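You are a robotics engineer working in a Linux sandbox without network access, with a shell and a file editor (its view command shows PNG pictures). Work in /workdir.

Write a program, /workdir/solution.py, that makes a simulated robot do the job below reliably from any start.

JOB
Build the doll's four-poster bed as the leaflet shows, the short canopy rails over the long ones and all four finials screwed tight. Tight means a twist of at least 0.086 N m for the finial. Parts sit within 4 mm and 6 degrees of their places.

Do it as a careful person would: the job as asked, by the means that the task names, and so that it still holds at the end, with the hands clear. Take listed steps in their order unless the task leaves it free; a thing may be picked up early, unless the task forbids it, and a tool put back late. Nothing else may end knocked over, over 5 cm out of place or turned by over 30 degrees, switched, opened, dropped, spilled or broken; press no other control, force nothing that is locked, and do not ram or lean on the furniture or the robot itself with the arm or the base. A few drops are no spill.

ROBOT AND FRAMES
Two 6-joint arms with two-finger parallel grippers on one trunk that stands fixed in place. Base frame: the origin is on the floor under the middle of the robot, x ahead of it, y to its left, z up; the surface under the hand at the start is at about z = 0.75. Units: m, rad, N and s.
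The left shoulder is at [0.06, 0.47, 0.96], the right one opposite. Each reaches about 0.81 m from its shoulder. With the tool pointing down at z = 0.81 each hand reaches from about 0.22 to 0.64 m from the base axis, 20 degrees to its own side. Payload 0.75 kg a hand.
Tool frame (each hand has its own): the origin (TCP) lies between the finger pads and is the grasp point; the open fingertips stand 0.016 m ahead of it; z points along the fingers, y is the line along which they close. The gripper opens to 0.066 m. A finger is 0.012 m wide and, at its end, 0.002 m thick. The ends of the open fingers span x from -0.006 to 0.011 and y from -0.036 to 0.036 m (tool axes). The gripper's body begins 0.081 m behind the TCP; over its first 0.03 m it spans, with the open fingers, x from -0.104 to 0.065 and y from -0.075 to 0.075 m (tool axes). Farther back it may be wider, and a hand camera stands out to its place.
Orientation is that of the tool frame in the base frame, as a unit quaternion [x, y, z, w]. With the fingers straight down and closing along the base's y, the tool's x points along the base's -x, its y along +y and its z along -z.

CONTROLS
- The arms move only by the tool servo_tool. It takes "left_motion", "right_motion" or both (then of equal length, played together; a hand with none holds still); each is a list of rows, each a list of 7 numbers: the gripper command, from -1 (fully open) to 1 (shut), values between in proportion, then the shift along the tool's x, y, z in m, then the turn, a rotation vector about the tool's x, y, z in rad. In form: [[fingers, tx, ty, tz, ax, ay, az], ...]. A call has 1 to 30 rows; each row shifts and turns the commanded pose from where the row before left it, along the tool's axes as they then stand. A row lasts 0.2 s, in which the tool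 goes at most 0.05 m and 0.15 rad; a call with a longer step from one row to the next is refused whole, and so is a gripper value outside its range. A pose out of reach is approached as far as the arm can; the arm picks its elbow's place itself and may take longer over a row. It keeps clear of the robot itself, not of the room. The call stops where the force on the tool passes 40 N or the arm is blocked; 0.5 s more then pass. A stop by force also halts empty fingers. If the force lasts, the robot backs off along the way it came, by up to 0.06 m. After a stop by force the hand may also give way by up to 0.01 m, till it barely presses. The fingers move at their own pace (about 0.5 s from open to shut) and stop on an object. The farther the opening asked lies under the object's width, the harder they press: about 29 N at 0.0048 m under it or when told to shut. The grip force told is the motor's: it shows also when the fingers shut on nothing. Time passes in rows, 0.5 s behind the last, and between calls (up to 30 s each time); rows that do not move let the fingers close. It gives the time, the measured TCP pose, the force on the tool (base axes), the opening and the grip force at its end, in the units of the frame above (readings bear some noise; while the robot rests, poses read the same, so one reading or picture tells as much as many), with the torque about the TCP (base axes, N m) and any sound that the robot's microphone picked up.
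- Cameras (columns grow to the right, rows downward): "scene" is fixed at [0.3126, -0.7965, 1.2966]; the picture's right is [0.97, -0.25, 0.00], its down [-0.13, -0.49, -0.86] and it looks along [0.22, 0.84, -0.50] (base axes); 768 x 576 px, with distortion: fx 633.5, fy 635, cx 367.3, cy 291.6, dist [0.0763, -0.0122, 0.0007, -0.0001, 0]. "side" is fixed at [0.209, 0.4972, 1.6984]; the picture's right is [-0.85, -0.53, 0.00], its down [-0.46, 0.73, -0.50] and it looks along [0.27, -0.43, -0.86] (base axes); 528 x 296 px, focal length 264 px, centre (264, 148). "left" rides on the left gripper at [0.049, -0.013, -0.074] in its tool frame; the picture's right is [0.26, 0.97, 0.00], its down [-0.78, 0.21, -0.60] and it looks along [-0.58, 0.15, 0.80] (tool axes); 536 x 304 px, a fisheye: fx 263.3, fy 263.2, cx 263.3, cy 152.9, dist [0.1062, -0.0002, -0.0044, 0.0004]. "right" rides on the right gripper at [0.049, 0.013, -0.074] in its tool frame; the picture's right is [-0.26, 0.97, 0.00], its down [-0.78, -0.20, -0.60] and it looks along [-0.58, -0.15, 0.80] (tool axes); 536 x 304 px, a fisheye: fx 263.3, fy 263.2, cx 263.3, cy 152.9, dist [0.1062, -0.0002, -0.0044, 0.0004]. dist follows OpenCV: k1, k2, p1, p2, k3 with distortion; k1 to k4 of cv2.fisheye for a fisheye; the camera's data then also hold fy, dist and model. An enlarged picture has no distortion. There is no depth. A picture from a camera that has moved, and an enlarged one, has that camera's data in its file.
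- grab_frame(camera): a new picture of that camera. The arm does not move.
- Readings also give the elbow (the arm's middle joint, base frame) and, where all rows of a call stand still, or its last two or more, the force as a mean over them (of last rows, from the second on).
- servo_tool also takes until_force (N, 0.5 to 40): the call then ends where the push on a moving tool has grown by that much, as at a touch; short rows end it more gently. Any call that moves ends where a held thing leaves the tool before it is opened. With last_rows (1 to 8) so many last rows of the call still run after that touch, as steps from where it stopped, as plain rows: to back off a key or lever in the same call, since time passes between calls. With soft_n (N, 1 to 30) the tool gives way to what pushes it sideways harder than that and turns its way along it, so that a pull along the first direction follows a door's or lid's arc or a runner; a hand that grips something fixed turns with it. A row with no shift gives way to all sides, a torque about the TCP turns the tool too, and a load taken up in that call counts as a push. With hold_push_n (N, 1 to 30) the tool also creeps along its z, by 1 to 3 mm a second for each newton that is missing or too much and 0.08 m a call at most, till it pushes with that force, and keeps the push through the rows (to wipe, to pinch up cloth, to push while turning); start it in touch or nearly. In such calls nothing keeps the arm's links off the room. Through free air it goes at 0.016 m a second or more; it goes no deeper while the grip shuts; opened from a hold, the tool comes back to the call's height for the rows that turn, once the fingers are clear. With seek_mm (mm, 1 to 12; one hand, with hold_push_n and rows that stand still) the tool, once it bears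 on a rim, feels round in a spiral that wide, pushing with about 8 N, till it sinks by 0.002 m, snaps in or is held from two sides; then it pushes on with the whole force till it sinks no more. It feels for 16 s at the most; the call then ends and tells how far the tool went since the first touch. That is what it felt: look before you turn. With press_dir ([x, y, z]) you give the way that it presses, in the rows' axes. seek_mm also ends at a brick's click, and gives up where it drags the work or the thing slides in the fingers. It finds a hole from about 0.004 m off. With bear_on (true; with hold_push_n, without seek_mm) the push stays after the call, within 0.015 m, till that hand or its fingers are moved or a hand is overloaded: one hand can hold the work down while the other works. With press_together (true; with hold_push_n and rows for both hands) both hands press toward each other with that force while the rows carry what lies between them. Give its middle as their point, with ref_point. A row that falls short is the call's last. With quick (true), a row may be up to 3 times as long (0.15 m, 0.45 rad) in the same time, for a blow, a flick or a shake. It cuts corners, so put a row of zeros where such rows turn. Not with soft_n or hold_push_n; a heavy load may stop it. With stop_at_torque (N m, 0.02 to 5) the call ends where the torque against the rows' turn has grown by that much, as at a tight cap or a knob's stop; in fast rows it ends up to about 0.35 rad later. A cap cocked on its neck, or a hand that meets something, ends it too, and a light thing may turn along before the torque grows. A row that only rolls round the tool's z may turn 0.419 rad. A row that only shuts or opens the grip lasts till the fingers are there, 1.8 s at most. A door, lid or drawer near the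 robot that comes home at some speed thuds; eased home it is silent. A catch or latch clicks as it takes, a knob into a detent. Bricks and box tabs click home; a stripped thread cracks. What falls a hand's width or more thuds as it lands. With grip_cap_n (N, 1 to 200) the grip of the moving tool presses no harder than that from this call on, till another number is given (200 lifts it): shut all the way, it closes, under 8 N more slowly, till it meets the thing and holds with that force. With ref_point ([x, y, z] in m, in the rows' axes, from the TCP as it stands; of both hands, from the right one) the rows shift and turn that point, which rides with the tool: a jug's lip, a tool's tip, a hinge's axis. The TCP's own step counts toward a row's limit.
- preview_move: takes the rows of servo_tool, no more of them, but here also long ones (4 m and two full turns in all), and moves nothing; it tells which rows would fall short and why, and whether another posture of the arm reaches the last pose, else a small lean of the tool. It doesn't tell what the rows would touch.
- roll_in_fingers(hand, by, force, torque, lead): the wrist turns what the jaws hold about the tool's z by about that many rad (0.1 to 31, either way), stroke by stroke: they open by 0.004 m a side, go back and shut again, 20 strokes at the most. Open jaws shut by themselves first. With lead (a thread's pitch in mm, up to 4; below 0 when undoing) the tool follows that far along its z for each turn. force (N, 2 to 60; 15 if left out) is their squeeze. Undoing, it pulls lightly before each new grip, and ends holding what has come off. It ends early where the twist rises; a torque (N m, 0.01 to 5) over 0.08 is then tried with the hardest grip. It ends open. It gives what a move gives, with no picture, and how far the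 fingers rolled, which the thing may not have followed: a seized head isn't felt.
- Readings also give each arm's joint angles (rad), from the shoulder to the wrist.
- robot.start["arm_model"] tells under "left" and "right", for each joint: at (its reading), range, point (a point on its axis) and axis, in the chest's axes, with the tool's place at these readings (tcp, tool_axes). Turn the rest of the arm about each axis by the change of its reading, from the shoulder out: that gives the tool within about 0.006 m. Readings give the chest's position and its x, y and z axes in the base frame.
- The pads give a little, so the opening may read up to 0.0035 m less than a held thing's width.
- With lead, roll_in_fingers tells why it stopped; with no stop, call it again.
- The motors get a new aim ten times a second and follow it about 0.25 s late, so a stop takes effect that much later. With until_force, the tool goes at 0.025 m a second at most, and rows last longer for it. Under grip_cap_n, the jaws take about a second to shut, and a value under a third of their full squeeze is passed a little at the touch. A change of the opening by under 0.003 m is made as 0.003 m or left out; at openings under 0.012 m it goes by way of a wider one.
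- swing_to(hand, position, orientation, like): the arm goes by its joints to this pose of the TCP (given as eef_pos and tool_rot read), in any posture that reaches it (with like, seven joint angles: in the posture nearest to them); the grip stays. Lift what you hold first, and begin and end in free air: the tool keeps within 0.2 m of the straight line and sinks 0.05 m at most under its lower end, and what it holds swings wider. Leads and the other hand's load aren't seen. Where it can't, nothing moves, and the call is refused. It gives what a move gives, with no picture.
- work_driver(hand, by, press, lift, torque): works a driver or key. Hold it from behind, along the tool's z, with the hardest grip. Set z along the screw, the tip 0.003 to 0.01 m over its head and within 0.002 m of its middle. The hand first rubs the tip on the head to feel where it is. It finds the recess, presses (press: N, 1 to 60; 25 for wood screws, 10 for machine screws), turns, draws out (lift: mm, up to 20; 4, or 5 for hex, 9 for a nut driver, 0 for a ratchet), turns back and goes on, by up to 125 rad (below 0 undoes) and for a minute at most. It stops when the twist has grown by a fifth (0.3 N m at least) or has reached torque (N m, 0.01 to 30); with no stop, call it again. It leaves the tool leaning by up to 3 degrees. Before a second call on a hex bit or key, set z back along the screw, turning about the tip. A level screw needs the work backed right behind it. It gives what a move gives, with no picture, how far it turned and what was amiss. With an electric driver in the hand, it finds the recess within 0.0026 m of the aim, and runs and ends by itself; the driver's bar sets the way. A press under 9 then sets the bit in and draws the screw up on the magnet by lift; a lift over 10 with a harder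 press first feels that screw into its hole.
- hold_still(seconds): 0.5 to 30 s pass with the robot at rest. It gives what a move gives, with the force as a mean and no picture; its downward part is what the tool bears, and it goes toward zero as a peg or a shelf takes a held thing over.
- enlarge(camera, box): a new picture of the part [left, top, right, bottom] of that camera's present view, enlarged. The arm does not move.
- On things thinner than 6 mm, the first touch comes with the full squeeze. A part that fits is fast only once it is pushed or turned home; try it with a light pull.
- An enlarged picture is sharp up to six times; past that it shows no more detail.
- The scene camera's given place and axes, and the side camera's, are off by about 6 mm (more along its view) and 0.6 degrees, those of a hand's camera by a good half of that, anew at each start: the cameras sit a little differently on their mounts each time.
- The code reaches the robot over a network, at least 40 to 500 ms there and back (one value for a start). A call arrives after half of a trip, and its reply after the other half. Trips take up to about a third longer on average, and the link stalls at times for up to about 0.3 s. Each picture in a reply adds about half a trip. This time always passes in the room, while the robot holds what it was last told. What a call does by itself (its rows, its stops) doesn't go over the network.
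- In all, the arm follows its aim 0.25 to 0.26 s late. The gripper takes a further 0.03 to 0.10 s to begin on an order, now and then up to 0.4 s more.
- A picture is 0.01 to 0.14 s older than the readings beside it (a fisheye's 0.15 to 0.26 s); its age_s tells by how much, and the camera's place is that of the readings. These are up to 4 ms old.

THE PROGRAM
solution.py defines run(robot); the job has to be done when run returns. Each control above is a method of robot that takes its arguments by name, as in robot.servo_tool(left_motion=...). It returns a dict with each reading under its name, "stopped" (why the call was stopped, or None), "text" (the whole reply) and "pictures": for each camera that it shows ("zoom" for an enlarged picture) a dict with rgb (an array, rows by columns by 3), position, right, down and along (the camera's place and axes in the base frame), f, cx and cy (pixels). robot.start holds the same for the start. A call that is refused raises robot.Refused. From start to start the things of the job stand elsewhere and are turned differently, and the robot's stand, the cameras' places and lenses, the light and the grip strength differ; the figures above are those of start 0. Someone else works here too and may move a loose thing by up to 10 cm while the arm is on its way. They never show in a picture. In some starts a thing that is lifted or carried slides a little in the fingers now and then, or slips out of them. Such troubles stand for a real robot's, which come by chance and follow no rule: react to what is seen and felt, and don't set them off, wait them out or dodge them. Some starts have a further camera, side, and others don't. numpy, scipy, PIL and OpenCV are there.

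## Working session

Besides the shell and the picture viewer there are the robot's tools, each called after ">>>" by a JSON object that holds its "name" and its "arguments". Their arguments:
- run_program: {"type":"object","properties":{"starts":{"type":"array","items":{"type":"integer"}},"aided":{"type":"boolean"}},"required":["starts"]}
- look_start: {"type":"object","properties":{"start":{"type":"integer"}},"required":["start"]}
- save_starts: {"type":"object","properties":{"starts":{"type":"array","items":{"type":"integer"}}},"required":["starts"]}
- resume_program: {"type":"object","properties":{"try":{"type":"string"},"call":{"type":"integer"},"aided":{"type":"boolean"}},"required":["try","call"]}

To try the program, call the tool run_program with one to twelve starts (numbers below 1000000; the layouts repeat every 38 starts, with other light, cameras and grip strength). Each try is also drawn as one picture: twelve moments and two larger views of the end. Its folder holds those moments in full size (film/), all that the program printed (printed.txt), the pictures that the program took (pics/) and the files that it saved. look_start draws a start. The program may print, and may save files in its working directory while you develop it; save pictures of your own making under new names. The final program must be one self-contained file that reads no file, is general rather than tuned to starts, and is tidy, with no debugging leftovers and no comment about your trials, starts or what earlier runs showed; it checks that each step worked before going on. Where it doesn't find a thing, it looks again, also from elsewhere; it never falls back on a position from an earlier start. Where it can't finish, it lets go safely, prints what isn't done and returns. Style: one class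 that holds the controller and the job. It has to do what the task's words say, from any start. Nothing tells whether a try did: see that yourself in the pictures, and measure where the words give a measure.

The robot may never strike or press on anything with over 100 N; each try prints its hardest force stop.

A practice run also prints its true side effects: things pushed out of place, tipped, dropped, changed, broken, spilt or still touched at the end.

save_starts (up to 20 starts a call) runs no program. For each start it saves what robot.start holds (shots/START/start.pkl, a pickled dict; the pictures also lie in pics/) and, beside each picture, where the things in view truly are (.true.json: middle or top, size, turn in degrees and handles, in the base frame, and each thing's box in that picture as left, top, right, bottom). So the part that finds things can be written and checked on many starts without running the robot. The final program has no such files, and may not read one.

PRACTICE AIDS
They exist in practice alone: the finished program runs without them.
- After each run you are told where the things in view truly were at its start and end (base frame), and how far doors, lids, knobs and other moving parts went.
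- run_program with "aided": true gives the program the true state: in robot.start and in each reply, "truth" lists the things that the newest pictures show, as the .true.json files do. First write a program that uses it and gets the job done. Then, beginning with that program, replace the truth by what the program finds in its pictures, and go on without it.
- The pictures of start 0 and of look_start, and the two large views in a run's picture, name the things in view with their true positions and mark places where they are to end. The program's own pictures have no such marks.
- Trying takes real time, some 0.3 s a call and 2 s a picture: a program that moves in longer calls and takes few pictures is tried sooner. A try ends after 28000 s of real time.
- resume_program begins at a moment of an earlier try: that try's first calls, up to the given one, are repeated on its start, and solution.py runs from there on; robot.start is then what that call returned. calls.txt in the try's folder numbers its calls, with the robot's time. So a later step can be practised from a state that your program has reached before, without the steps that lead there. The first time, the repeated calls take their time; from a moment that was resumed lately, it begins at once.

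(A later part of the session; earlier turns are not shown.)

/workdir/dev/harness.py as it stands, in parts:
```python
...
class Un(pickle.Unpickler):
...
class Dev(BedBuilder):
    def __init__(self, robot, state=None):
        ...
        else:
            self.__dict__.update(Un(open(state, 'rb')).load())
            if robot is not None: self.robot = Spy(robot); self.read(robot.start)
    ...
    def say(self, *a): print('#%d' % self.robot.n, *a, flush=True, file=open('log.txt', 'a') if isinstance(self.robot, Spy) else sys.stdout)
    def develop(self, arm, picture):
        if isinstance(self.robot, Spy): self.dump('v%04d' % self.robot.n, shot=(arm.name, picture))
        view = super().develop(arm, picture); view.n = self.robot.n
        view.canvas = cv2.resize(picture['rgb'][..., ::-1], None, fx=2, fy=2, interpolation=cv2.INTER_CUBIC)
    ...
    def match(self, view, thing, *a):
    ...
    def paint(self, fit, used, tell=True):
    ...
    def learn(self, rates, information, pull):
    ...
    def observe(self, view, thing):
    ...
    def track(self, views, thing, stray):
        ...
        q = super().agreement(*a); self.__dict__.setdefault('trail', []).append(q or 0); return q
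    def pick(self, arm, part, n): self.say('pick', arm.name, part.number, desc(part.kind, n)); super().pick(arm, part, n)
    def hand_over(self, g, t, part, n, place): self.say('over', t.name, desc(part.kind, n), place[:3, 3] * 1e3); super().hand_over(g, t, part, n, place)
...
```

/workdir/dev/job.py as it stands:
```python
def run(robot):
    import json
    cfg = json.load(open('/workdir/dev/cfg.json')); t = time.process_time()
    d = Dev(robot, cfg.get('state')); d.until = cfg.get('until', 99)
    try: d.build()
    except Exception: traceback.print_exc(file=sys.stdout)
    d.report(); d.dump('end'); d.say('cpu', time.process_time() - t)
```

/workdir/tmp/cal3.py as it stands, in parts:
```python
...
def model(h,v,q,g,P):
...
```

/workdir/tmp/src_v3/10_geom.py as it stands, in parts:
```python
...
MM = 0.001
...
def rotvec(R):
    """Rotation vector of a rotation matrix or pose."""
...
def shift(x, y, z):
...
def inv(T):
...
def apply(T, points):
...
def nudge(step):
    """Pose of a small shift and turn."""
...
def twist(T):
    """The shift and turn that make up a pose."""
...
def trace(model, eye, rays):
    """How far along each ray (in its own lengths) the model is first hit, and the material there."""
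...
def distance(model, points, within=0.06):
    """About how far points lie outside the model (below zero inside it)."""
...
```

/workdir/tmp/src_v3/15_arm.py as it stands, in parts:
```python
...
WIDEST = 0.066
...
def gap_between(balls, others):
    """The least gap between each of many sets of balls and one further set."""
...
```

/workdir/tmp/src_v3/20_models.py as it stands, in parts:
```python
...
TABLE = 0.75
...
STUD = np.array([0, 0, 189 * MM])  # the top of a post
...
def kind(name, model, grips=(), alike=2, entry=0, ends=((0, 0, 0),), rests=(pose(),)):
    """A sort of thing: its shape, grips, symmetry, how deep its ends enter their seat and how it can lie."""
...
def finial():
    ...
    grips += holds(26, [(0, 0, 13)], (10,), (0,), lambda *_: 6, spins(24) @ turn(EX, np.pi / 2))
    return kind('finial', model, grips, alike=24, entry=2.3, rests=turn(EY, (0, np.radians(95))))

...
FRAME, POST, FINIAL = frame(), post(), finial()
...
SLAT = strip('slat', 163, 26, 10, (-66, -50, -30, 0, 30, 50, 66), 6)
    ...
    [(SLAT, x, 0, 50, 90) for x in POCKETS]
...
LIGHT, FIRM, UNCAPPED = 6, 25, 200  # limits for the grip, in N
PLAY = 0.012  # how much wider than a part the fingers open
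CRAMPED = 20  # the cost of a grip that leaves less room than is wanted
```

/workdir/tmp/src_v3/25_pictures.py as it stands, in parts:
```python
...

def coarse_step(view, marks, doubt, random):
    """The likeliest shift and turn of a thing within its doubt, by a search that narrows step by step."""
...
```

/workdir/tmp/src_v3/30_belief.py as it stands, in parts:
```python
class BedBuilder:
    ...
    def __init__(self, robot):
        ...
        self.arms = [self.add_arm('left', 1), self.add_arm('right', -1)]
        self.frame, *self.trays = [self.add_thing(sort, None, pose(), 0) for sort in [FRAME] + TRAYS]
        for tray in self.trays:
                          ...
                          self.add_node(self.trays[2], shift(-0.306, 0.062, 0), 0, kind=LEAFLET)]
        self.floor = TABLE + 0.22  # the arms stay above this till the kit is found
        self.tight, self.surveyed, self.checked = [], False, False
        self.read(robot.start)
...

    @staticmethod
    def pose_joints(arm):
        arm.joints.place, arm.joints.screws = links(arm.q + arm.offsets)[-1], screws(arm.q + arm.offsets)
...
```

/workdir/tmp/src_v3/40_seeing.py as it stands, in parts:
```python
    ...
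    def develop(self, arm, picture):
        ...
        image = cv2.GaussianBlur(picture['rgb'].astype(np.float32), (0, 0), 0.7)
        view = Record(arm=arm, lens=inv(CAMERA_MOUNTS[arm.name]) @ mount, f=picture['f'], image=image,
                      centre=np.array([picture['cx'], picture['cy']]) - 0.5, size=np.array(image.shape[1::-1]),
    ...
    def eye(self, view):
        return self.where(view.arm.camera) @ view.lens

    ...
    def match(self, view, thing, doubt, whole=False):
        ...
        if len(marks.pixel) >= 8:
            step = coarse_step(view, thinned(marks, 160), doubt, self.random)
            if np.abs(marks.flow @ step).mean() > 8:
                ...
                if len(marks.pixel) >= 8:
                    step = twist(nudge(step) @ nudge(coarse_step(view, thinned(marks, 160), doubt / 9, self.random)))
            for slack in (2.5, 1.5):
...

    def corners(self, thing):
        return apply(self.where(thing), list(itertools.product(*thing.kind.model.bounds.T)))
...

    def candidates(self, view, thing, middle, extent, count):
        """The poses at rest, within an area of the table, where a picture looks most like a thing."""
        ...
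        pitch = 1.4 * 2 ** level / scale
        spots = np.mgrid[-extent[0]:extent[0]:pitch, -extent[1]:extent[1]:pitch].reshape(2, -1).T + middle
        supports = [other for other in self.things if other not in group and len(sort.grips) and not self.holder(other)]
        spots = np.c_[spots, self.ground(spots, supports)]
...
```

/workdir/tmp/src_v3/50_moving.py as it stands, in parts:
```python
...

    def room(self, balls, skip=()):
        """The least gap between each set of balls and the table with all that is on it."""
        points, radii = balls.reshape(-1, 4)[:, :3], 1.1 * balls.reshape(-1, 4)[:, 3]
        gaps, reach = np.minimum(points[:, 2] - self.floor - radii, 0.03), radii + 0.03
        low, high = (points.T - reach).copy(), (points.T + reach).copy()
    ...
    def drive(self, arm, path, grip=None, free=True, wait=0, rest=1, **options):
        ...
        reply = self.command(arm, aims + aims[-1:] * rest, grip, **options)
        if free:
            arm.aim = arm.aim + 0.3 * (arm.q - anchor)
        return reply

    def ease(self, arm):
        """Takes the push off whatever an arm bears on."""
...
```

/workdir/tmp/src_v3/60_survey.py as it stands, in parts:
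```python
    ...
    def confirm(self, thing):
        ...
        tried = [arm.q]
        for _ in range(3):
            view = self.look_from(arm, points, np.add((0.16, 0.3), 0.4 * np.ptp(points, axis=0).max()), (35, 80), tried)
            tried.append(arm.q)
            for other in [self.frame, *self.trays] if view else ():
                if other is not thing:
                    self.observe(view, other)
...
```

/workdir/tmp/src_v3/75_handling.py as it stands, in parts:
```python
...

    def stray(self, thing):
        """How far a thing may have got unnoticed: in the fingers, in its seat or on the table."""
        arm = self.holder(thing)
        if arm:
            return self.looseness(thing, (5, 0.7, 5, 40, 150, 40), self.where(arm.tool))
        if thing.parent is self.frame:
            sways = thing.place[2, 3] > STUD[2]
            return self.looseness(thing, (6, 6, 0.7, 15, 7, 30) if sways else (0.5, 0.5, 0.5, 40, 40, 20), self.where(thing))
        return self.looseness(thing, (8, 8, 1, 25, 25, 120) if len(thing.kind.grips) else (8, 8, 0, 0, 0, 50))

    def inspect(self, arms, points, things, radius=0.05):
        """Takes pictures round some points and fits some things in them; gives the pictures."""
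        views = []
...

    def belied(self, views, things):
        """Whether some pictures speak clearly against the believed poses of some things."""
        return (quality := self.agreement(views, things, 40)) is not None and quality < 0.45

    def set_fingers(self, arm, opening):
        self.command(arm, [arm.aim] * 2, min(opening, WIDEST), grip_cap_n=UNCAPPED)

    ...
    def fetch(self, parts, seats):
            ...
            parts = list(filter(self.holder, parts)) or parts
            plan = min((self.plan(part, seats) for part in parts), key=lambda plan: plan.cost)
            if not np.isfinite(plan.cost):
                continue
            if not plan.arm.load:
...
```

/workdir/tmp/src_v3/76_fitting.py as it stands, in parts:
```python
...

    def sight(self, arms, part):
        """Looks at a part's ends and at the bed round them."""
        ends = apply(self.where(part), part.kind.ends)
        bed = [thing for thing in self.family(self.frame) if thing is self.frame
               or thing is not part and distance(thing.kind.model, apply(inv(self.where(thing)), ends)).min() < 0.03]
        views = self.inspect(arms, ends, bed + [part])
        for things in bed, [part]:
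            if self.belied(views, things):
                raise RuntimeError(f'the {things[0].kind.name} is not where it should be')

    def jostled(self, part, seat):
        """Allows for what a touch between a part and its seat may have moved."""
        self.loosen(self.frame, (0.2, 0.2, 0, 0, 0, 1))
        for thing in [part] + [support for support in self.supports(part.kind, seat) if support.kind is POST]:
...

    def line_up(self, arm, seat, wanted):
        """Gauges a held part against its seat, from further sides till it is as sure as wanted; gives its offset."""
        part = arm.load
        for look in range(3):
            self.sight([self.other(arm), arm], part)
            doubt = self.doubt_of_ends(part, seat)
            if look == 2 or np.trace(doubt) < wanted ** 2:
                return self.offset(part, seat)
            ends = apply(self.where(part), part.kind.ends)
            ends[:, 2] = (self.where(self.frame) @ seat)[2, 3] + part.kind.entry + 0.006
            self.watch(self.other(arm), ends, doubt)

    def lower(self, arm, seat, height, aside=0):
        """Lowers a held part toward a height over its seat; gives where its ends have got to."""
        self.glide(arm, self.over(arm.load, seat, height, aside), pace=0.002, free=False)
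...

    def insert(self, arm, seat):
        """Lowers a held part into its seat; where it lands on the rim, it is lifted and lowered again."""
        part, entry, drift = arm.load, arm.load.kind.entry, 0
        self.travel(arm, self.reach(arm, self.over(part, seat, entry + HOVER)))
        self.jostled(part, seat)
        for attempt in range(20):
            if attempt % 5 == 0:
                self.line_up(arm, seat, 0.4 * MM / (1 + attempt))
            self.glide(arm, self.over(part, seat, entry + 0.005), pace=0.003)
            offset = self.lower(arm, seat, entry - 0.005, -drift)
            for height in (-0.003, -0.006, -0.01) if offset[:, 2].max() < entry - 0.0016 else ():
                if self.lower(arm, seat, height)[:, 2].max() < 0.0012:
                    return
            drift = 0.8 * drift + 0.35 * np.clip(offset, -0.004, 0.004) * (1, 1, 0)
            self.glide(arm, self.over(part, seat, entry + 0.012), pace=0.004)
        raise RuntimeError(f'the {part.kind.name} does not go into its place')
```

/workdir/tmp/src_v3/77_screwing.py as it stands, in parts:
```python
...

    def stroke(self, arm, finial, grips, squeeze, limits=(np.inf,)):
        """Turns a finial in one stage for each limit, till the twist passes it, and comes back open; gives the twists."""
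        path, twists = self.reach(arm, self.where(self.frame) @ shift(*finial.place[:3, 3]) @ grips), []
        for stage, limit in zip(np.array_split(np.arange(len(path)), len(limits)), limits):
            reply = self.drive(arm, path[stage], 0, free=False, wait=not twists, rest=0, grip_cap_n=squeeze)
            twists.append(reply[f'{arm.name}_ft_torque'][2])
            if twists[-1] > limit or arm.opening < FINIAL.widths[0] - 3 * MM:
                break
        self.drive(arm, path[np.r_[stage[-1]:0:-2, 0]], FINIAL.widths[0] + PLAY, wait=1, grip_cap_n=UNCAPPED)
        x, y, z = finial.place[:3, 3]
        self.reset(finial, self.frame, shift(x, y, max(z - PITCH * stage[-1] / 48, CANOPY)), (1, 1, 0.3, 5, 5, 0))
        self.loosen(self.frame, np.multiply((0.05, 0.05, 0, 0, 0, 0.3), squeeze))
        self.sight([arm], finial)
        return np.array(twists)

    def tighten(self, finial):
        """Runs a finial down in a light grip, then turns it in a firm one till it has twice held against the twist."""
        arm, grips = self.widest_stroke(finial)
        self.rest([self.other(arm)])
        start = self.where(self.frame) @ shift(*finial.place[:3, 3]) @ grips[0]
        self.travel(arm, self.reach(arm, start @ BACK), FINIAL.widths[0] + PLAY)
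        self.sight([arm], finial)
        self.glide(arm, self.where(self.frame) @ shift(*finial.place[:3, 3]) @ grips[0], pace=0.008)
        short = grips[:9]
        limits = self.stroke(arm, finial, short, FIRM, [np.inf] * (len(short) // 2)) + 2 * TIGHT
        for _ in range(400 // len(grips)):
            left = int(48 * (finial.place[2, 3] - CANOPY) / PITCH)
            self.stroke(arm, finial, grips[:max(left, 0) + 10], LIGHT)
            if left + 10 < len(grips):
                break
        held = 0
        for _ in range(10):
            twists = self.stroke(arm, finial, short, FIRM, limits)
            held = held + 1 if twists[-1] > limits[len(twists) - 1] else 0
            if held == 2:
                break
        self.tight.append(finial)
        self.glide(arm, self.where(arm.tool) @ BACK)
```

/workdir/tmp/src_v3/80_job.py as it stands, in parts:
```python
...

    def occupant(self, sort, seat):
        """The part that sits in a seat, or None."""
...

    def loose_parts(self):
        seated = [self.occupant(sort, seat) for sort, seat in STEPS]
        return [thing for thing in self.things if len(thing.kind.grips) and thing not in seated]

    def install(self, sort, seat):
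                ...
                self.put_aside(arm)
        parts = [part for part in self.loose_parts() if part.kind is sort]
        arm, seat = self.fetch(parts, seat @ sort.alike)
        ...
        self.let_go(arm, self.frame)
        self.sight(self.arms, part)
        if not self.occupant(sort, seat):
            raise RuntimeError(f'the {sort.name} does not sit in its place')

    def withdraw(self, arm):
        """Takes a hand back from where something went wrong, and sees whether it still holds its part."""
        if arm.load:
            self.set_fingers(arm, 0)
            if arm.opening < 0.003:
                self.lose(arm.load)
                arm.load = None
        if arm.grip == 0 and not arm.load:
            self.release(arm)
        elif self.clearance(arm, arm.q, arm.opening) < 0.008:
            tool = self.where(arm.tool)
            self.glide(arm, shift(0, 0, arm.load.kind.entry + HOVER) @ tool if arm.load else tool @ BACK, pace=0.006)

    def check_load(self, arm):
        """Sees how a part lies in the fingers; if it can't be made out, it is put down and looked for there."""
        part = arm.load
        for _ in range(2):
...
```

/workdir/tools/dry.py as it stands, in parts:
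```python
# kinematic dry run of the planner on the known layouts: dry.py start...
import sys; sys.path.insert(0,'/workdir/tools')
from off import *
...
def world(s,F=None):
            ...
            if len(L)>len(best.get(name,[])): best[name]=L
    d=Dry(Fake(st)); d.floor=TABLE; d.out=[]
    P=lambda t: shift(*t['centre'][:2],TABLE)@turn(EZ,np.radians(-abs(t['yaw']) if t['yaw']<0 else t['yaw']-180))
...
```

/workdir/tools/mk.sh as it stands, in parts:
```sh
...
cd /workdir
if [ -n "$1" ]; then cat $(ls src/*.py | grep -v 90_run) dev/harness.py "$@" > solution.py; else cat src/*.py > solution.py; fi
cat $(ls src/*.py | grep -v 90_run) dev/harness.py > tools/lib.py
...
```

```bash
cd /workdir && cat > tmp/e1.py <<'EOF'
import sys; sys.path.insert(0,'/workdir/tools')
from ed import *
# --- floor
sub('30',"        self.floor = TABLE + 0.22  # the arms stay above this till the kit is found\n","")
sub('30',"self.frame, *self.trays = [self.add_thing","self.frame, *self.trays = self.bases = [self.add_thing")
sub('60',"        self.floor = TABLE\n","")
sub('50',"""    def room(self, balls, skip=()):""",'''    def floor(self):
        """The height that the arms stay above: the table's, unless the bed or a tray stands in an unknown place."""
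        return TABLE + max([self.corners(thing)[:, 2].max() + 0.02
                            for base in filter(self.is_lost, self.bases) for thing in self.family(base)], default=0)

    def room(self, balls, skip=()):''')
sub('50',"self.floor - radii","self.floor() - radii")
sub('tools/dry.py',"d.floor=TABLE; ","")
# --- a load that is gone
sub('50',"""        if free:
            arm.aim = arm.aim + 0.3 * (arm.q - anchor)
""","""        if free:
            arm.aim = arm.aim + 0.3 * (arm.q - anchor)
        if any(each.load and each.opening < EMPTY for each in self.arms):
            raise RuntimeError('a part has slipped out of the fingers')
""")
sub('20',"PLAY = 0.012 ","EMPTY = 0.003  # fingers that shut farther than this hold nothing\nPLAY = 0.012 ")
# --- finials
sub('20',"alike=24, entry=2.3,","alike=24, entry=2.8,")
sub('20',"229.7","230")
fn('77','stroke','''
    def stroke(self, arm, finial, grips, squeeze, limits=(np.inf,)):
        """Turns a finial in one stage for each limit, till the twist passes it, and comes back open; gives the twists.

        Without a squeeze the fingers stay open, so that the twists are only the joints' friction.
        """
        tools = self.where(self.frame) @ shift(*finial.place[:3, 3]) @ grips
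        self.settle(arm, tools[0], 0.8 * MM)
        path, twists = self.reach(arm, tools), []
        for stage, limit in zip(np.array_split(np.arange(len(path)), len(limits)), limits):
            reply = self.drive(arm, path[stage], 0 if squeeze else None, free=False, wait=not twists, rest=0,
                               grip_cap_n=squeeze or UNCAPPED)
            twists.append(reply[f'{arm.name}_ft_torque'][2])
            if twists[-1] > limit or arm.opening < FINIAL.widths[0] - 3 * MM:
                break
        self.drive(arm, path[np.r_[stage[-1]:0:-2, 0]], FINIAL.widths[0] + PLAY, wait=1, grip_cap_n=UNCAPPED)
        if squeeze:
            x, y, z = finial.place[:3, 3]
            self.reset(finial, self.frame, shift(x, y, max(z - PITCH * stage[-1] / 48, CANOPY)), (1, 1, 0.3, 5, 5, 0))
            self.loosen(self.frame, np.multiply((0.05, 0.05, 0, 0, 0, 0.3), squeeze))
            self.verify([arm], finial)
        return np.array(twists)
''')
fn('77','tighten','''
    def tighten(self, finial):
        """Runs a finial down in a light grip, then turns it in a firm one till it has twice borne the twist."""
        arm, grips = self.widest_stroke(finial)
        self.rest([self.other(arm)])
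        start = self.where(self.frame) @ shift(*finial.place[:3, 3]) @ grips[0]
        self.travel(arm, self.reach(arm, start @ BACK), FINIAL.widths[0] + PLAY)
        self.verify([arm], finial)
        short, borne = grips[:9], 0
        friction = self.stroke(arm, finial, short, None, [np.inf] * (len(short) // 2))
        for _ in range(400 // len(grips)):
            left = int(48 * (finial.place[2, 3] - CANOPY) / PITCH)
            self.stroke(arm, finial, grips[:max(left, 0) + 10], LIGHT)
            if left + 10 < len(grips):
                break
        for _ in range(8):
            twists = self.stroke(arm, finial, short, FIRM, friction + 2 * TIGHT)
            borne += (twists - friction[:len(twists)]).max() > 1.2 * TIGHT
            if borne == 2:
                self.tight.append(finial)
                return self.glide(arm, self.where(arm.tool) @ BACK)
        raise RuntimeError('the finial does not come tight')
''')
sub('50',"""    @staticmethod
    def between(""",'''    def settle(self, arm, tool, tolerance):
        """Glides to a pose, and again while the tool has come to rest too far from it."""
        for _ in range(3):
            if np.linalg.norm((self.where(arm.tool) - tool)[:3, 3]) > tolerance:
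                self.glide(arm, tool, pace=0.008)

    @staticmethod
    def between(''')
sub('75',"""        for _ in range(3):
            self.glide(arm, self.where(part) @ grip, pace=0.008)
            if np.linalg.norm((inv(self.where(arm.tool)) @ self.where(part) @ grip)[:3, 3]) < 1.5 * MM:
                break
""","""        self.settle(arm, self.where(part) @ grip, 1.5 * MM)
""")
# --- belied, sight
fn('75','belied','''
    def belied(self, views, things):
        """Whether some pictures speak clearly against the believed poses of some things."""
        qualities = [quality for view in views if (quality := self.agreement([view], things, 40)) is not None]
        return bool(qualities) and np.mean(qualities) < 0.45 and max(qualities) < 0.7
''')
fn('75','stray','''
    def stray(self, thing):
        """How far a thing may have got unnoticed: in the fingers, in its seat or on the table."""
        arm = self.holder(thing)
        if arm:
            return self.looseness(thing, (5, 0.7, 5, 40, 150, 40), self.where(arm.tool))
        if thing.parent is not self.frame:
            return self.looseness(thing, (8, 8, 0, 0, 0, 50) if thing in self.bases else (8, 8, 1, 25, 25, 120))
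        if thing.place[2, 3] > STUD[2]:
            return self.looseness(thing, (6, 6, 0.7, 15, 7, 30), self.where(thing))
        return self.looseness(thing, (0.5, 0.5, 0.5) + ((15, 5, 5) if thing.kind is SLAT else (40, 40, 20)), self.where(thing))
''')
fn('76','sight','''
    def sight(self, arms, part):
        """Looks at a part's ends and at the bed round them; tells whether both show as they should."""
        ends = apply(self.where(part), part.kind.ends)
        bed = [thing for thing in self.family(self.frame) if thing is self.frame
               or thing is not part and distance(thing.kind.model, apply(inv(self.where(thing)), ends)).min() < 0.03]
        views = self.inspect(arms, ends, bed + [part])
        return not (self.belied(views, bed) or self.belied(views, [part]))

    def verify(self, arms, part):
        if not self.sight(arms, part):
            raise RuntimeError(f'the {part.kind.name} or the bed is not where it should be')
''')
fn('76','line_up','''
    def line_up(self, arm, seat, wanted):
        """Gauges a held part against its seat, from further sides till it is as sure as wanted; gives its offset."""
        part, arms = arm.load, [self.other(arm), arm]
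        for _ in range(2):
            if self.sight(arms, part) and np.trace(self.doubt_of_ends(part, seat)) < wanted ** 2:
                break
            ends = apply(self.where(part), part.kind.ends)
            ends[:, 2] = (self.where(self.frame) @ seat)[2, 3] + part.kind.entry + 0.006
            self.watch(self.other(arm), ends, self.doubt_of_ends(part, seat))
        else:
            self.verify(arms, part)
        return self.offset(part, seat)
''')
fn('76','insert','''
    def insert(self, arm, seat):
        """Lowers a held part into its seat; where it lands on the rim, it is lifted and lowered again."""
        part, entry, drift, planned = arm.load, arm.load.kind.entry, 0, arm.load.place
        self.travel(arm, self.reach(arm, self.over(part, seat, entry + HOVER)))
        self.jostled(part, seat)
        for attempt in range(20):
            if attempt % 5 == 0:
                self.line_up(arm, seat, 0.4 * MM / (1 + attempt))
            slid = np.linalg.norm(twist(part.place @ inv(planned)) / np.repeat((0.006, 0.12), 3)) > 1
            if slid and np.isinf(self.grip_costs(arm, part, self.over(part, seat, 0)[None], arm.opening, -MM)[0]):
                raise RuntimeError(f'the {part.kind.name} has slid in the fingers')
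            self.glide(arm, self.over(part, seat, entry + 0.005, -drift), pace=0.003)
            offset = self.lower(arm, seat, entry - 0.005, -drift)
            for height in (-0.003, -0.006, -0.01) if offset[:, 2].max() < entry - 0.0016 else ():
                if self.lower(arm, seat, height)[:, 2].max() < 0.0012:
                    return
            drift = 0.85 * drift + 0.3 * np.clip(offset, -0.003, 0.003) * (1, 1, 0)
            self.glide(arm, self.over(part, seat, entry + 0.01), pace=0.004)
        raise RuntimeError(f'the {part.kind.name} does not go into its place')
''')
fn('80','occupant','''
    def sits(self, part, seat):
        place = inv(self.where(self.frame)) @ self.where(part)
        if np.linalg.norm((place - seat)[:3, 3]) > 0.02:
            return False
        seat = max(seat @ part.kind.alike, key=lambda each: each[:3, 0] @ place[:3, 0])
        offset, (*tilt, yaw) = self.offset(part, seat), rotvec(inv(seat) @ place)
        square = part.kind is FINIAL or np.hypot(*tilt) < 0.1 and abs(yaw) < 0.2
        sway = 0.0065 if seat[2, 3] > STUD[2] else 0.003
        return square and np.abs(offset[:, :2]).max() < sway and -0.008 < offset[:, 2].max() < 0.003

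    def occupant(self, sort, seat):
        """The part that has been left sitting in a seat, or None."""
        return next((part for part in self.family(self.frame) if part.kind is sort and self.sits(part, seat)), None)
''')
sub('80',"        self.sight(self.arms, part)\n        if not self.occupant(sort, seat):","        self.verify(self.arms, part)\n        if not self.sits(part, seat):")
fn('80','withdraw','''
    def withdraw(self, arm):
        """Takes a hand back from where something went wrong; a part that already sits in a seat stays there."""
        if arm.load:
            self.set_fingers(arm, 0)
            if arm.opening < EMPTY:
                self.lose(arm.load)
                arm.load = None
            elif any(sort is arm.load.kind and self.sits(arm.load, seat) for sort, seat in STEPS):
                self.let_go(arm, self.frame)
        if arm.grip == 0 and not arm.load:
            self.release(arm)
        elif self.clearance(arm, arm.q, arm.opening) < 0.008:
            tool = self.where(arm.tool)
            self.glide(arm, shift(0, 0, arm.load.kind.entry + HOVER) @ tool if arm.load else tool @ BACK, pace=0.006)
''')
EOF
python3 tmp/e1.py && tools/mk.sh dev/job.py && grep -n "in self.bases\|in self.trays\|not in \| in group\|in doubtful\|in self.tight" src/*.py | head -30
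```

```text
1948 solution.py
src/25_pictures.py:41:    if level not in view.slopes:
src/30_belief.py:16:        for tray in self.trays:
src/40_seeing.py:41:        for thing in group:
src/40_seeing.py:140:        supports = [other for other in self.things if other not in group and len(sort.grips) and not self.holder(other)]
src/50_moving.py:33:            if thing not in skip:
src/70_planning.py:61:                           for tray in self.trays])
src/75_handling.py:10:            return self.looseness(thing, (8, 8, 0, 0, 0, 50) if thing in self.bases else (8, 8, 1, 25, 25, 120))
src/80_job.py:20:        return [thing for thing in self.things if len(thing.kind.grips) and thing not in seated]
src/80_job.py:63:        doubtful = [thing for thing in self.things if not (self.is_lost(thing) or self.holder(thing) or thing in self.trays)]
src/80_job.py:65:            members = [thing for thing in doubtful if np.linalg.norm((self.where(thing) - self.where(base))[:2, 3]) < 0.17]
src/80_job.py:73:            if self.frame in doubtful:
src/80_job.py:78:        for thing in doubtful:
src/80_job.py:103:                + [('tighten a finial', self.tighten, (finial,)) for finial in self.finials if finial not in self.tight]
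```

```bash
cd /workdir && cat > tmp/e2.py <<'EOF'
import sys; sys.path.insert(0,'/workdir/tools')
from ed import *
fn('25','coarse_step','''
def coarse_step(sights, doubt, random):
    """The likeliest shift and turn of a thing within its doubt, from pairs of a picture and the thing's marks in it."""
    root, flow = np.linalg.cholesky(doubt + 1e-14 * np.eye(6)), np.concatenate([marks.flow for _, marks in sights])
    _, reach, ways = np.linalg.svd((flow @ root).reshape(-1, 6) / np.sqrt(len(flow)), full_matrices=False)
    root, best, scale = root @ ways.T, np.zeros((1, 6)), 1.4 * reach[0]
    while scale > 0.7:
        sizes = np.minimum(1.4 if len(best) == 1 else 0.7, scale / reach) * (reach > 0.2 * scale)
        count = 800 if len(best) == 1 else 360
        tries = np.r_[best, np.resize(best, (count, 6)) + random.standard_normal((count, 6)) * sizes]
        level, cost = int(np.clip(np.log2(scale / 1.1), 0, 4)), 0.004 * (tries ** 2).sum(1)
        for view, marks in sights:
            pixels = marks.pixel + (tries @ (marks.flow @ root).reshape(-1, 6).T).reshape(len(tries), -1, 2)
            cost -= evidence(view, marks, pixels, level) * len(marks.flow) / len(flow)
        best = tries[np.argsort(cost)[:8]]
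        scale *= 0.4 if count == 800 else 0.7
    return root @ best[0]
''')
sub('40',"coarse_step(view, thinned(marks, 160), doubt,","coarse_step([(view, thinned(marks, 160))], doubt,")
sub('40',"step = twist(nudge(step) @ nudge(coarse_step(view, thinned(marks, 160), doubt / 9, self.random)))","further = coarse_step([(view, thinned(marks, 160))], doubt / 9, self.random)\n                    step = twist(nudge(step) @ nudge(further))")
sub('40',"view = Record(arm=arm, lens=","view = Record(camera=arm.camera, lens=")
sub('40',"view.arm.camera","view.camera",0)
sub('dev/harness.py',"view = super().develop(arm, picture); view.n = self.robot.n","view = super().develop(arm, picture); view.n = self.robot.n; view.arm = arm")
sub('40',"""    def corners(self, thing):""",'''    def refit(self, views, part, guess):
        """The pose near a guess that pictures from several sides bear out best, and how well in its weakest direction."""
        part.place, size = guess, np.ptp(part.kind.model.bounds, axis=0)
        turns = np.minimum(0.02 / np.hypot(np.roll(size, 1), np.roll(size, 2)), 0.4)
        for share in (1, 0.25, 0.03):
            doubt = share * self.looseness(part, (10, 10, 10, *turns * 1000), part.place @ shift(*part.kind.model.middle))
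            sights = [(view, thinned(marks, 90)) for view in views if len((marks := self.marks(view, [part], 6)).pixel) >= 8]
            part.place = part.place @ nudge(coarse_step(sights, doubt, self.random)) if sights else part.place
        borne, wanted, doubt = np.zeros(3), np.full(3, 1e-6), self.looseness(part, (0.7, 0.7, 0.7, 5, 5, 5))
        for view in views:
            marks = self.marks(view, [part], 4)
            if len(marks.pixel) >= 12:
                weights = (np.einsum('ij,ijk->ik', marks.normal, marks.flow[..., :3]) / marks.scale[:, None]) ** 2
                borne += fine_step(view, marks, doubt, np.zeros(6), 1.5).matched @ weights
                wanted += weights.sum(0) + 1
        return Record(place=part.place, proof=(borne / wanted).min() * (self.crowding(part) < 3 * MM))

    def crowding(self, part, lift=0):
        """How deep a part, if raised a little, would lie inside the bed or another part."""
        balls = np.r_[part.kind.model.balls[:, :3], [part.kind.model.middle]]
        balls = np.pad(apply(shift(0, 0, lift) @ self.where(part), balls), ((0, 0), (0, 1)))
        return -self.room(balls, [part] + self.trays + self.keep_outs)

    def corners(self, thing):''')
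open('/workdir/src/60_survey.py','w').write('''
    # ------------------------------------------------------------ finding things

    def free_arm(self, point):
        """The empty arm that is best placed for a point."""
        return max(self.arms, key=lambda arm: (arm.load is None, arm.side * point[1]))

    def look_from(self, arm, points, distances, rises, postures):
        """Takes a hand where it sees some points well, unlike some earlier postures, and gives its picture."""
        q, eyes = self.viewpoints(arm, (points.min(0) + points.max(0)) / 2, distances, rises)
        if not len(q):
            return None
        other = self.other(arm)
        in_the_way = self.balls(other, other.q, other.opening)
        sights = np.pad(np.linspace(eyes, points.mean(0), 12, axis=1), ((0, 0), (0, 0), (0, 1)))
        cost = 0.15 * np.abs(q - arm.q).max(1) - 10 * np.minimum(gap_between(sights, in_the_way), 0.1)
        if postures and self.surveyed:
            earlier = (self.tool_at(arm, np.array(postures)) @ arm.camera.place)[:, :3, 3]
            cost -= 2 * np.minimum(np.linalg.norm(eyes[:, None] - earlier, axis=2).min(1) / distances[1], 0.7)
        elif postures:
            cost -= np.linalg.norm((q[:, None] - postures) * (2, 1, 1, 1, 1, 0.6), axis=2).min(1)
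        self.travel(arm, q[cost.argmin()], WIDEST)
        postures.append(arm.q)
        return self.photograph(arm, points)

    def look_over(self, points, postures, skip=None):
        """A picture of some points, with the camera's pose gauged on the bed and the trays."""
        distances = np.add((0.16, 0.28), min(0.6 * np.ptp(points, axis=0).max(), 0.18))
        view = self.look_from(self.free_arm(points.mean(0)), points, distances, (40, 80), postures)
        for base in self.bases if view else ():
            if base is not skip:
                self.observe(view, base)
        return view

    def extent(self, thing):
        return np.vstack([self.corners(member) for member in self.family(thing)])

    @staticmethod
    def area(thing, middle, radius):
        """The corners of the patch of table that holds a thing which is somewhere round a place."""
        half = np.add(radius, 0.3 * np.ptp(thing.kind.model.bounds, axis=0).max())
        return np.array([(*middle + half * np.array(corner), TABLE) for corner in itertools.product((-1, 1), repeat=2)])

    def lose(self, thing):
        """Takes a thing out of what is believed to be on the table; it is kept on the floor below its last place."""
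        self.reset(thing, None, shift(*apply(self.where(thing), thing.kind.model.middle)[:2], 0), 0)

    def is_lost(self, thing):
        return self.where(thing)[2, 3] < TABLE / 2

    def shows(self, view, thing):
        return (self.track([view], thing, self.stray(thing)) or 0) > SURE

    def confirm(self, thing):
        """Gives a new picture that shows a thing about where it is believed to be; failing that, the thing is lost."""
        postures = []
        for _ in range(3):
            view = self.look_over(self.extent(thing), postures, thing)
            if view and self.shows(view, thing):
                return view
        return self.lose(thing)

    def put(self, base, place):
        """Believes the bed or a tray to stand at about a place."""
        self.reset(base, None, place, 0)
        self.loosen(base, (60, 60, 0.1, 0.3, 0.3, 150))

    def narrowed(self, view, base):
        """The doubt about the bed or a tray that is known to show within some pixels of where it is believed to."""
        rates = self.relation(base, view.camera)
        flow = self.marks(view, self.family(base), 12, alone=True).flow.reshape(-1, 6)
        return np.linalg.inv(np.linalg.inv(rates @ self.covariance @ rates.T) + flow.T @ flow / len(flow) / 6 ** 2)

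    def locate(self, arm, base, middle, radius):
        """Looks for the bed or a tray round a place, from several sides if need be."""
        postures, last = [], base.place
        for _ in range(4):
            view, fits = self.look_from(arm, self.area(base, middle, radius), (0.36, 0.48), (50, 75), postures), []
            for place in self.candidates(view, base, middle, radius) if view else ():
                self.put(base, place)
                fit = self.match(view, base, self.narrowed(view, base), True)
                if fit and fit.quality > 0.45:
                    fits.append((fit, place))
            if fits:
                fit, place = max(fits, key=lambda entry: entry[0].quality)
                self.put(base, place)
                self.learn(self.relation(base, arm.camera), fit.information, fit.pull)
                self.loosen(base, (1, 1, 0, 0, 0, 5))
                if not self.surveyed or self.confirm(base):
                    return True
            self.reset(base, None, last, 0)
        return False

    def find(self, part, middle, radius):
        """Looks for a part round a place, by turns at the whole area and closely at the best guess so far."""
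        area, last, views, postures, fits = self.area(part, middle, radius), part.place, [], [], []
        for close in (False, True) * 3:
            if close and not (fits and fits[0].proof > 0.2):
                continue
            part.place = fits[0].place if close else last
            view = self.look_over(self.corners(part) if close else area, postures)
            if view:
                views.append(Record(**vars(view) | {'camera': None, 'lens': self.eye(view), 'slopes': {}}))
                guesses = [fit.place for fit in fits[:3]] + self.candidates(view, part, middle, radius)
                fits = sorted((self.refit(views, part, guess) for guess in guesses), key=lambda fit: -fit.proof)
                if close and fits[0].proof > SURE:
                    self.reset(part, view.camera, inv(self.where(view.camera)) @ fits[0].place, (1, 1, 1, 15, 15, 15))
                    self.attach(part, self.frame if self.is_seated(part) else None)
                    self.observe(view, part)
                    return True
        part.place = last
        return False

    def find_finials(self, middle):
        """Looks round a place on the table for the finials whose places are not known."""
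        postures = []
        for _ in range(4):
            lost = list(filter(self.is_lost, self.finials))
            view = lost and self.look_from(self.free_arm(middle), self.area(lost[0], middle, 0.19), (0.32, 0.46), (55, 85), postures)
            for spot in self.glints(view) if view else ():
                if lost and self.find(lost[0], spot[:2], 0.012):
                    lost.pop(0)

    def search(self, thing):
        """Looks for a lost thing round its last place, and then all over the kit."""
        places = [self.where(other)[:2, 3] for other in [thing] + self.bases]
        for middle in sorted(places, key=lambda place: np.linalg.norm(place - places[0])):
            if thing.kind is FINIAL:
                self.find_finials(middle)
            elif thing in self.bases:
                self.locate(self.free_arm(middle), thing, middle, 0.14)
            else:
                self.find(thing, middle, 0.14)
            if not self.is_lost(thing):
                return
        raise RuntimeError(f'a {thing.kind.name} is not to be seen')

    def review(self):
        """Looks the bed and all loose parts over; what isn't where it should be counts as lost."""
        for root in [thing for thing in self.things if thing.parent is None and not self.is_lost(thing)]:
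            parts = self.family(root)[1:]
            view = self.confirm(root) if parts or root not in self.trays else None
            for part in [part for part in parts if view and not self.shows(view, part)]:
                self.confirm(part)

    def gauge(self, arm, bases, count):
        """Looks at the bed or some trays from very different postures."""
        postures = [arm.q]
        for _ in range(count):
            view = self.look_from(arm, np.vstack([self.extent(base) for base in bases]), (0.26, 0.42), (35, 80), postures)
            for thing in self.things if view else ():
                self.observe(view, thing)

    def survey(self):
        """Finds the frame and the trays, and gauges each arm's errors on them."""
        self.rest()
        if not any(self.locate(arm, self.frame, np.array([0.52, 0]), (0.15, 0.22)) for arm in self.arms):
            raise RuntimeError('the bed frame is not to be seen')
        for arm in self.arms:
            self.gauge(arm, [self.frame], 4)
            self.rest()
        for tray, beside in zip(self.trays, ((-0.18, 0), (-0.05, 0.3), (-0.05, -0.3))):
            middle = self.where(self.frame)[:2, 3] + beside
            if not self.locate(self.free_arm(middle), tray, middle, 0.14):
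                raise RuntimeError(f'the {tray.kind.name} is not to be seen')
        for arm, tray in zip(self.arms, self.trays[1:]):
            self.gauge(arm, [tray], 3)
            self.gauge(arm, [self.frame, self.trays[0]], 3)
            self.rest()
        for finial in self.finials:
            finial.place = self.where(self.trays[2]) @ shift(0, -0.08, -TABLE)
        self.surveyed = True
''')
fn('80','review','')
sub('40',"def candidates(self, view, thing, middle, extent, count):","def candidates(self, view, thing, middle, within, count=5):")
sub('40',"""        spots = np.mgrid[-extent[0]:extent[0]:pitch, -extent[1]:extent[1]:pitch].reshape(2, -1).T + middle
""","""        x, y = np.broadcast_to(within, 2)
        spots = np.mgrid[-x:x:pitch, -y:y:pitch].reshape(2, -1).T + middle
""")
sub('80',"""    def loose_parts(self):
        seated = [self.occupant(sort, seat) for sort, seat in STEPS]
        return [thing for thing in self.things if len(thing.kind.grips) and thing not in seated]
""","""    def is_seated(self, part):
        return any(sort is part.kind and self.sits(part, seat) for sort, seat in STEPS)
""")
sub('80',"parts = [part for part in self.loose_parts() if part.kind is sort]","parts = [part for part in self.things if part.kind is sort and (self.holder(part) or not self.is_seated(part))]")
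sub('80',"elif any(sort is arm.load.kind and self.sits(arm.load, seat) for sort, seat in STEPS):","elif self.is_seated(arm.load):")
sub('75',"""            plan = min((self.plan(part, seats) for part in parts), key=lambda plan: plan.cost)
""","""            plan = min((self.plan(part, seats) for part in parts),
                       key=lambda plan: plan.cost + COVERED * (self.crowding(plan.part, 0.006) > 0))
""")
sub('20',"CRAMPED = 20  # the cost of a grip that leaves less room than is wanted\n","CRAMPED = 20  # the cost of a grip that leaves less room than is wanted\nCOVERED = 60  # the cost of taking a part from under another\n")
sub('dev/harness.py',"    def pick(self","""    def refit(self, views, part, guess):
        fit = super().refit(views, part, guess); m = part.kind.model.middle
        self.say('   refit', len(views), part.kind.name, apply(guess, m) * 1e3, '->', apply(fit.place, m) * 1e3, np.degrees(rotvec(fit.place)), 'p%.2f q%.2f c%.1f' % (fit.proof, self.agreement(views, [part]) or 0, self.crowding(part) * 1e3)); return fit
    def lose(self, thing): self.say('LOSE', thing.kind.name, thing.number, self.where(thing)[:3, 3] * 1e3); super().lose(thing)
    def find(self, part, *a):
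        r = super().find(part, *a); self.say('FOUND' if r else 'notfound', part.kind.name, part.number, apply(self.where(part), part.kind.model.middle) * 1e3, 'up', self.where(part)[2, :3] * 100); return r
    def pick(self""")
EOF
python3 tmp/e2.py && tools/mk.sh dev/job.py && cat > tmp/t1.py <<'EOF'
import sys; sys.path.insert(0,'/workdir/tools')
from off import *
r=sys.argv[1]; ns=[int(a) for a in sys.argv[2:]]
print([n for n in shots(r) if ns[0]-8<n<ns[0]+30])
views=[];fits=[]
for i,n in enumerate(ns):
    d,v=load(r,n); d.bases=[d.frame]+d.trays; d.quiet=True
    if i==0: D=d; part=[t for t in d.things if d.is_lost(t)][0]; mid=part.place[:2,3].copy()
    for b in d.bases: d.observe(v,b)
    v.lens=d.eye(v); v.camera=None; views.append(v)
    t=time.process_time()
    g=[f.place for f in fits[:3]]+D.candidates(v,part,mid,.14); t1=time.process_time()
    fits=sorted((D.refit(views,part,x) for x in g),key=lambda f:-f.proof); print('cpu',t1-t,time.process_time()-t1)
part.place=fits[0].place; D.quiet=False
for v in views:
    m=D.marks(v,[part],4)
    if len(m.pixel)>12: f=fine_step(v,m,D.looseness(part,(.7,.7,.7,5,5,5)),np.zeros(6),1.5); f.view,f.thing=v,part; D.paint(f,True)
mont(ns,2,700)
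EOF
grep -vE "trk |see |REJ|LOST" runs/022_start16/log.txt | sed -n '/left the tool/,$p' | head -12 | cut -c1-200; ls runs/022_start16/st | grep -E "v01[1-3]" | tr '\n' ' '
```

```text
2000 solution.py
#103 TEXT stopped in row 8 (left hand): the held thing left the tool; the commanded pose is now the measured one
#103 MISHAP RuntimeError('the left arm fell short: stopped in row 8 (left hand): the held thing left the tool; the commanded pose is now the measured one') install/install/insert/travel/follow/drive/d
#103 === STEP re task03 recover cpu 18 09:11:15
#122 === STEP fi14 task04 find a slat cpu 19 09:11:54
#131 === STEP 0 task05 fit a slat cpu 23 09:12:14
#131 pick left 15 (34,0,11 t30 w26)
#136 clasp left opening 24.9 of 26.0
#147 lower 1 [-0.9  0.5 11.7 -0.   0.5 11.2] -> [-0.5 -0.8  0.  -0.2 -0.8  0.4] sd [1.4 2.6 1.1] aside [0.]
#151 lower -3 [-0.5 -0.8  0.  -0.2 -0.8  0.4] -> [ 0.5  0.3 -0.   0.7  0.3 -0.2] sd [1.3 2.5 1.1] aside [0.]
#157 DONE [ -0.4   0.4  -0.  -15.8  -0.    0.4]
#157 === STEP 1 task06 fit a slat cpu 27 09:12:53
#157 pick left 17 (-74,0,15 t40 w26)
v0111.pkl v0114.pkl v0116.pkl v0119.pkl v0122.pkl v0124.pkl v0127.pkl v0129.pkl v0131.pkl v0133.pkl v0138.pkl 
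```

```bash
cd /workdir && python3 tmp/t1.py 22.16 124 127 129 131 | cut -c1-170
```

```text
[119, 122, 124, 127, 129, 131, 133, 138, 140, 141, 142, 145, 146, 147, 149, 150, 151]Traceback (most recent call last):
  File "/workdir/tmp/t1.py", line 13, in <module>
    fits=sorted((D.refit(views,part,x) for x in g),key=lambda f:-f.proof); print('cpu',t1-t,time.process_time()-t1)
  File "/workdir/tmp/t1.py", line 13, in <genexpr>
    fits=sorted((D.refit(views,part,x) for x in g),key=lambda f:-f.proof); print('cpu',t1-t,time.process_time()-t1)
                 ~~~~~~~^^^^^^^^^^^^^^
  File "/workdir/tools/lib.py", line 1955, in refit
    fit = super().refit(views, part, guess); m = part.kind.model.middle
  File "/workdir/tools/lib.py", line 915, in refit
    return Record(place=part.place, proof=(borne / wanted).min() * (self.crowding(part) < 3 * MM))
                                                                    ~~~~~~~~~~~~~^^^^^^
  File "/workdir/tools/lib.py", line 921, in crowding
    return -self.room(balls, [part] + self.trays + self.keep_outs)
            ~~~~~~~~~^^^^^^^^^^^^^^^^^^^^^^^^^^^^^^^^^^^^^^^^^^^^^
  File "/workdir/tools/lib.py", line 1031, in room
    gaps, reach = np.minimum(points[:, 2] - self.floor() - radii, 0.03), radii + 0.03
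                                            ~~~~~~~~~~^^
TypeError: 'float' object is not callable
```

View /workdir/tmp/a.png

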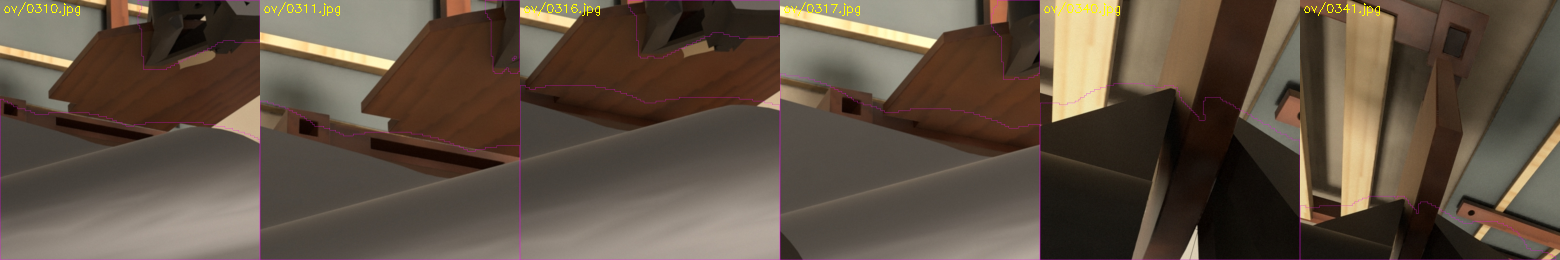

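```bash
cd /workdir && python3 - <<'EOF'
import sys; sys.path.insert(0,'/workdir/tools')
from ed import *
sub('dev/harness.py',"self.__dict__.update(Un(open(state, 'rb')).load())","self.__dict__.update(Un(open(state, 'rb')).load()); self.__dict__.pop('floor', 0); self.bases = [self.frame] + self.trays")
EOF
tools/mk.sh dev/job.py; python3 tmp/t1.py 22.16 124 127 129 131 | cut -c1-170
```

```text
2000 solution.py
[119, 122, 124, 127, 129, 131, 133, 138, 140, 141, 142, 145, 146, 147, 149, 150, 151]
#124    refit 1 slat [332.7 245.4 771. ] -> [331.8 247.6 772.5] [  2.2  -7.9 -75.3] p0.53 q0.69 c-9.7
#124    refit 1 slat [258.4 114.6 763. ] -> [264.1 113.3 758.4] [51.6 47.9 83.9] p0.00 q0.74 c11.1
#124    refit 1 slat [258.4 142.9 763. ] -> [262.1 150.6 761.3] [55.6 53.2 80.3] p0.00 q0.92 c6.3
#124    refit 1 slat [254.9 316.2 763. ] -> [260.6 298.6 764.8] [47.7 50.3 77.5] p0.12 q0.52 c2.6
#124    refit 1 slat [254.9 206.5 763. ] -> [250.4 222.  787.8] [45.9 51.9 73.7] p0.08 q0.44 c-15.5
cpu 3.0917582270000006 0.20072500899999923
#124    refit 2 slat [331.8 247.6 772.5] -> [333.1 246.  771.6] [ -0.5  -0.1 -72.6] p0.88 q0.86 c-5.5
#124    refit 2 slat [260.6 298.6 764.8] -> [265.7 293.7 738.5] [74.  75.8 64.8] p0.00 q0.59 c26.6
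#124    refit 2 slat [250.4 222.  787.8] -> [264.  220.7 760.3] [49.7 49.5 80.2] p0.00 q0.36 c4.1
#124    refit 2 slat [272.8 250.2 763. ] -> [266.2 240.  739.4] [ 64.9 -64.6 -71.9] p0.00 q0.66 c24.1
#124    refit 2 slat [272.8 291.6 763. ] -> [266.1 269.8 739.5] [ 64.5 -63.8 -72.3] p0.00 q0.71 c24.3
#124    refit 2 slat [272.8 212.6 763. ] -> [266.  216.5 739.1] [ 64.3 -64.1 -72.3] p0.00 q0.65 c24.5
#124    refit 2 slat [272.8 246.4 763. ] -> [266.1 255.8 739.7] [75.  74.2 66.7] p0.00 q0.61 c25.1
#124    refit 2 slat [272.8 212.6 763. ] -> [265.9 211.2 739.6] [74.4 74.  66.4] p0.00 q0.36 c24.4
cpu 0.901494649 0.7426600479999994
#124    refit 3 slat [333.1 246.  771.6] -> [333.  246.4 772.2] [ -0.5  -0.3 -72.5] p0.88 q0.89 c-5.4
#124    refit 3 slat [265.7 293.7 738.5] -> [266.1 278.1 737.6] [73.2 73.6 66.5] p0.00 q0.45 c26.1
#124    refit 3 slat [264.  220.7 760.3] -> [266.6 225.9 739.2] [77.3 76.9 64.4] p0.00 q0.48 c25.2
#124    refit 3 slat [284.3 269.  763. ] -> [265.7 272.1 737.8] [75.4 75.3 65.6] p0.00 q0.48 c26.2
#124    refit 3 slat [284.3 236.7 763. ] -> [265.8 239.8 737.6] [75.1 75.1 65.7] p0.00 q0.49 c26.2
#124    refit 3 slat [284.3 276.2 763. ] -> [266.5 258.1 737.7] [ 67.  -66.3 -71.2] p0.00 q0.44 c26.2
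#124    refit 3 slat [284.3 290.6 763. ] -> [266.7 284.4 737.9] [70.2 70.9 68.7] p0.00 q0.43 c25.4
#124    refit 3 slat [287.9 240.3 763. ] -> [265.8 228.6 737. ] [ 63.3 -63.  -73. ] p0.00 q0.56 c26.7
cpu 0.9120205130000008 1.1093747499999997
#124    refit 4 slat [333.  246.4 772.2] -> [332.9 246.7 771.5] [  0.9  -0.8 -72.6] p0.88 q0.94 c-5.7
#124    refit 4 slat [266.1 278.1 737.6] -> [266.1 276.8 738.7] [75.3 75.5 65.3] p0.00 q0.56 c24.9
#124    refit 4 slat [266.6 225.9 739.2] -> [266.8 220.4 738.4] [73.2 73.6 66.8] p0.00 q0.55 c25.0
#124    refit 4 slat [256.7 263.4 763. ] -> [266.3 260.3 739. ] [76.  75.6 65.5] p0.00 q0.46 c25.4
#124    refit 4 slat [256.7 236.5 763. ] -> [266.9 244.7 738. ] [71.7 71.9 68. ] p0.00 q0.51 c25.4
#124    refit 4 slat [334.3 248.5 771. ] -> [332.9 246.5 771.5] [  1.1  -0.6 -72.7] p0.86 q0.90 c-5.8
#124    refit 4 slat [256.7 233.5 763. ] -> [266.7 231.8 738.4] [ 65.8 -65.3 -71.4] p0.00 q0.51 c25.2
#124    refit 4 slat [256.7 284.3 763. ] -> [271.8 294.1 740.6] [51.7 51.9 78.9] p0.00 q0.45 c23.4
cpu 2.5678980019999997 1.395392631
#124    see l slat 14 n167 q0.80 s0.6 [-0.2 -0.  -0.3 -0.1 -0.8  1.1]
#124    see l slat 14 n206 q0.98 s0.4 [-0.   0.2  0.1 -1.  -0.3  1.1]
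#124    see l slat 14 n111 q1.00 s0.2 [ 0.   0.1 -0.  -0.1  0.2  0.7]
#124    see l slat 14 n354 q0.98 s0.9 [-0.   0.1 -0.5 -0.6  0.5  1.9]
```

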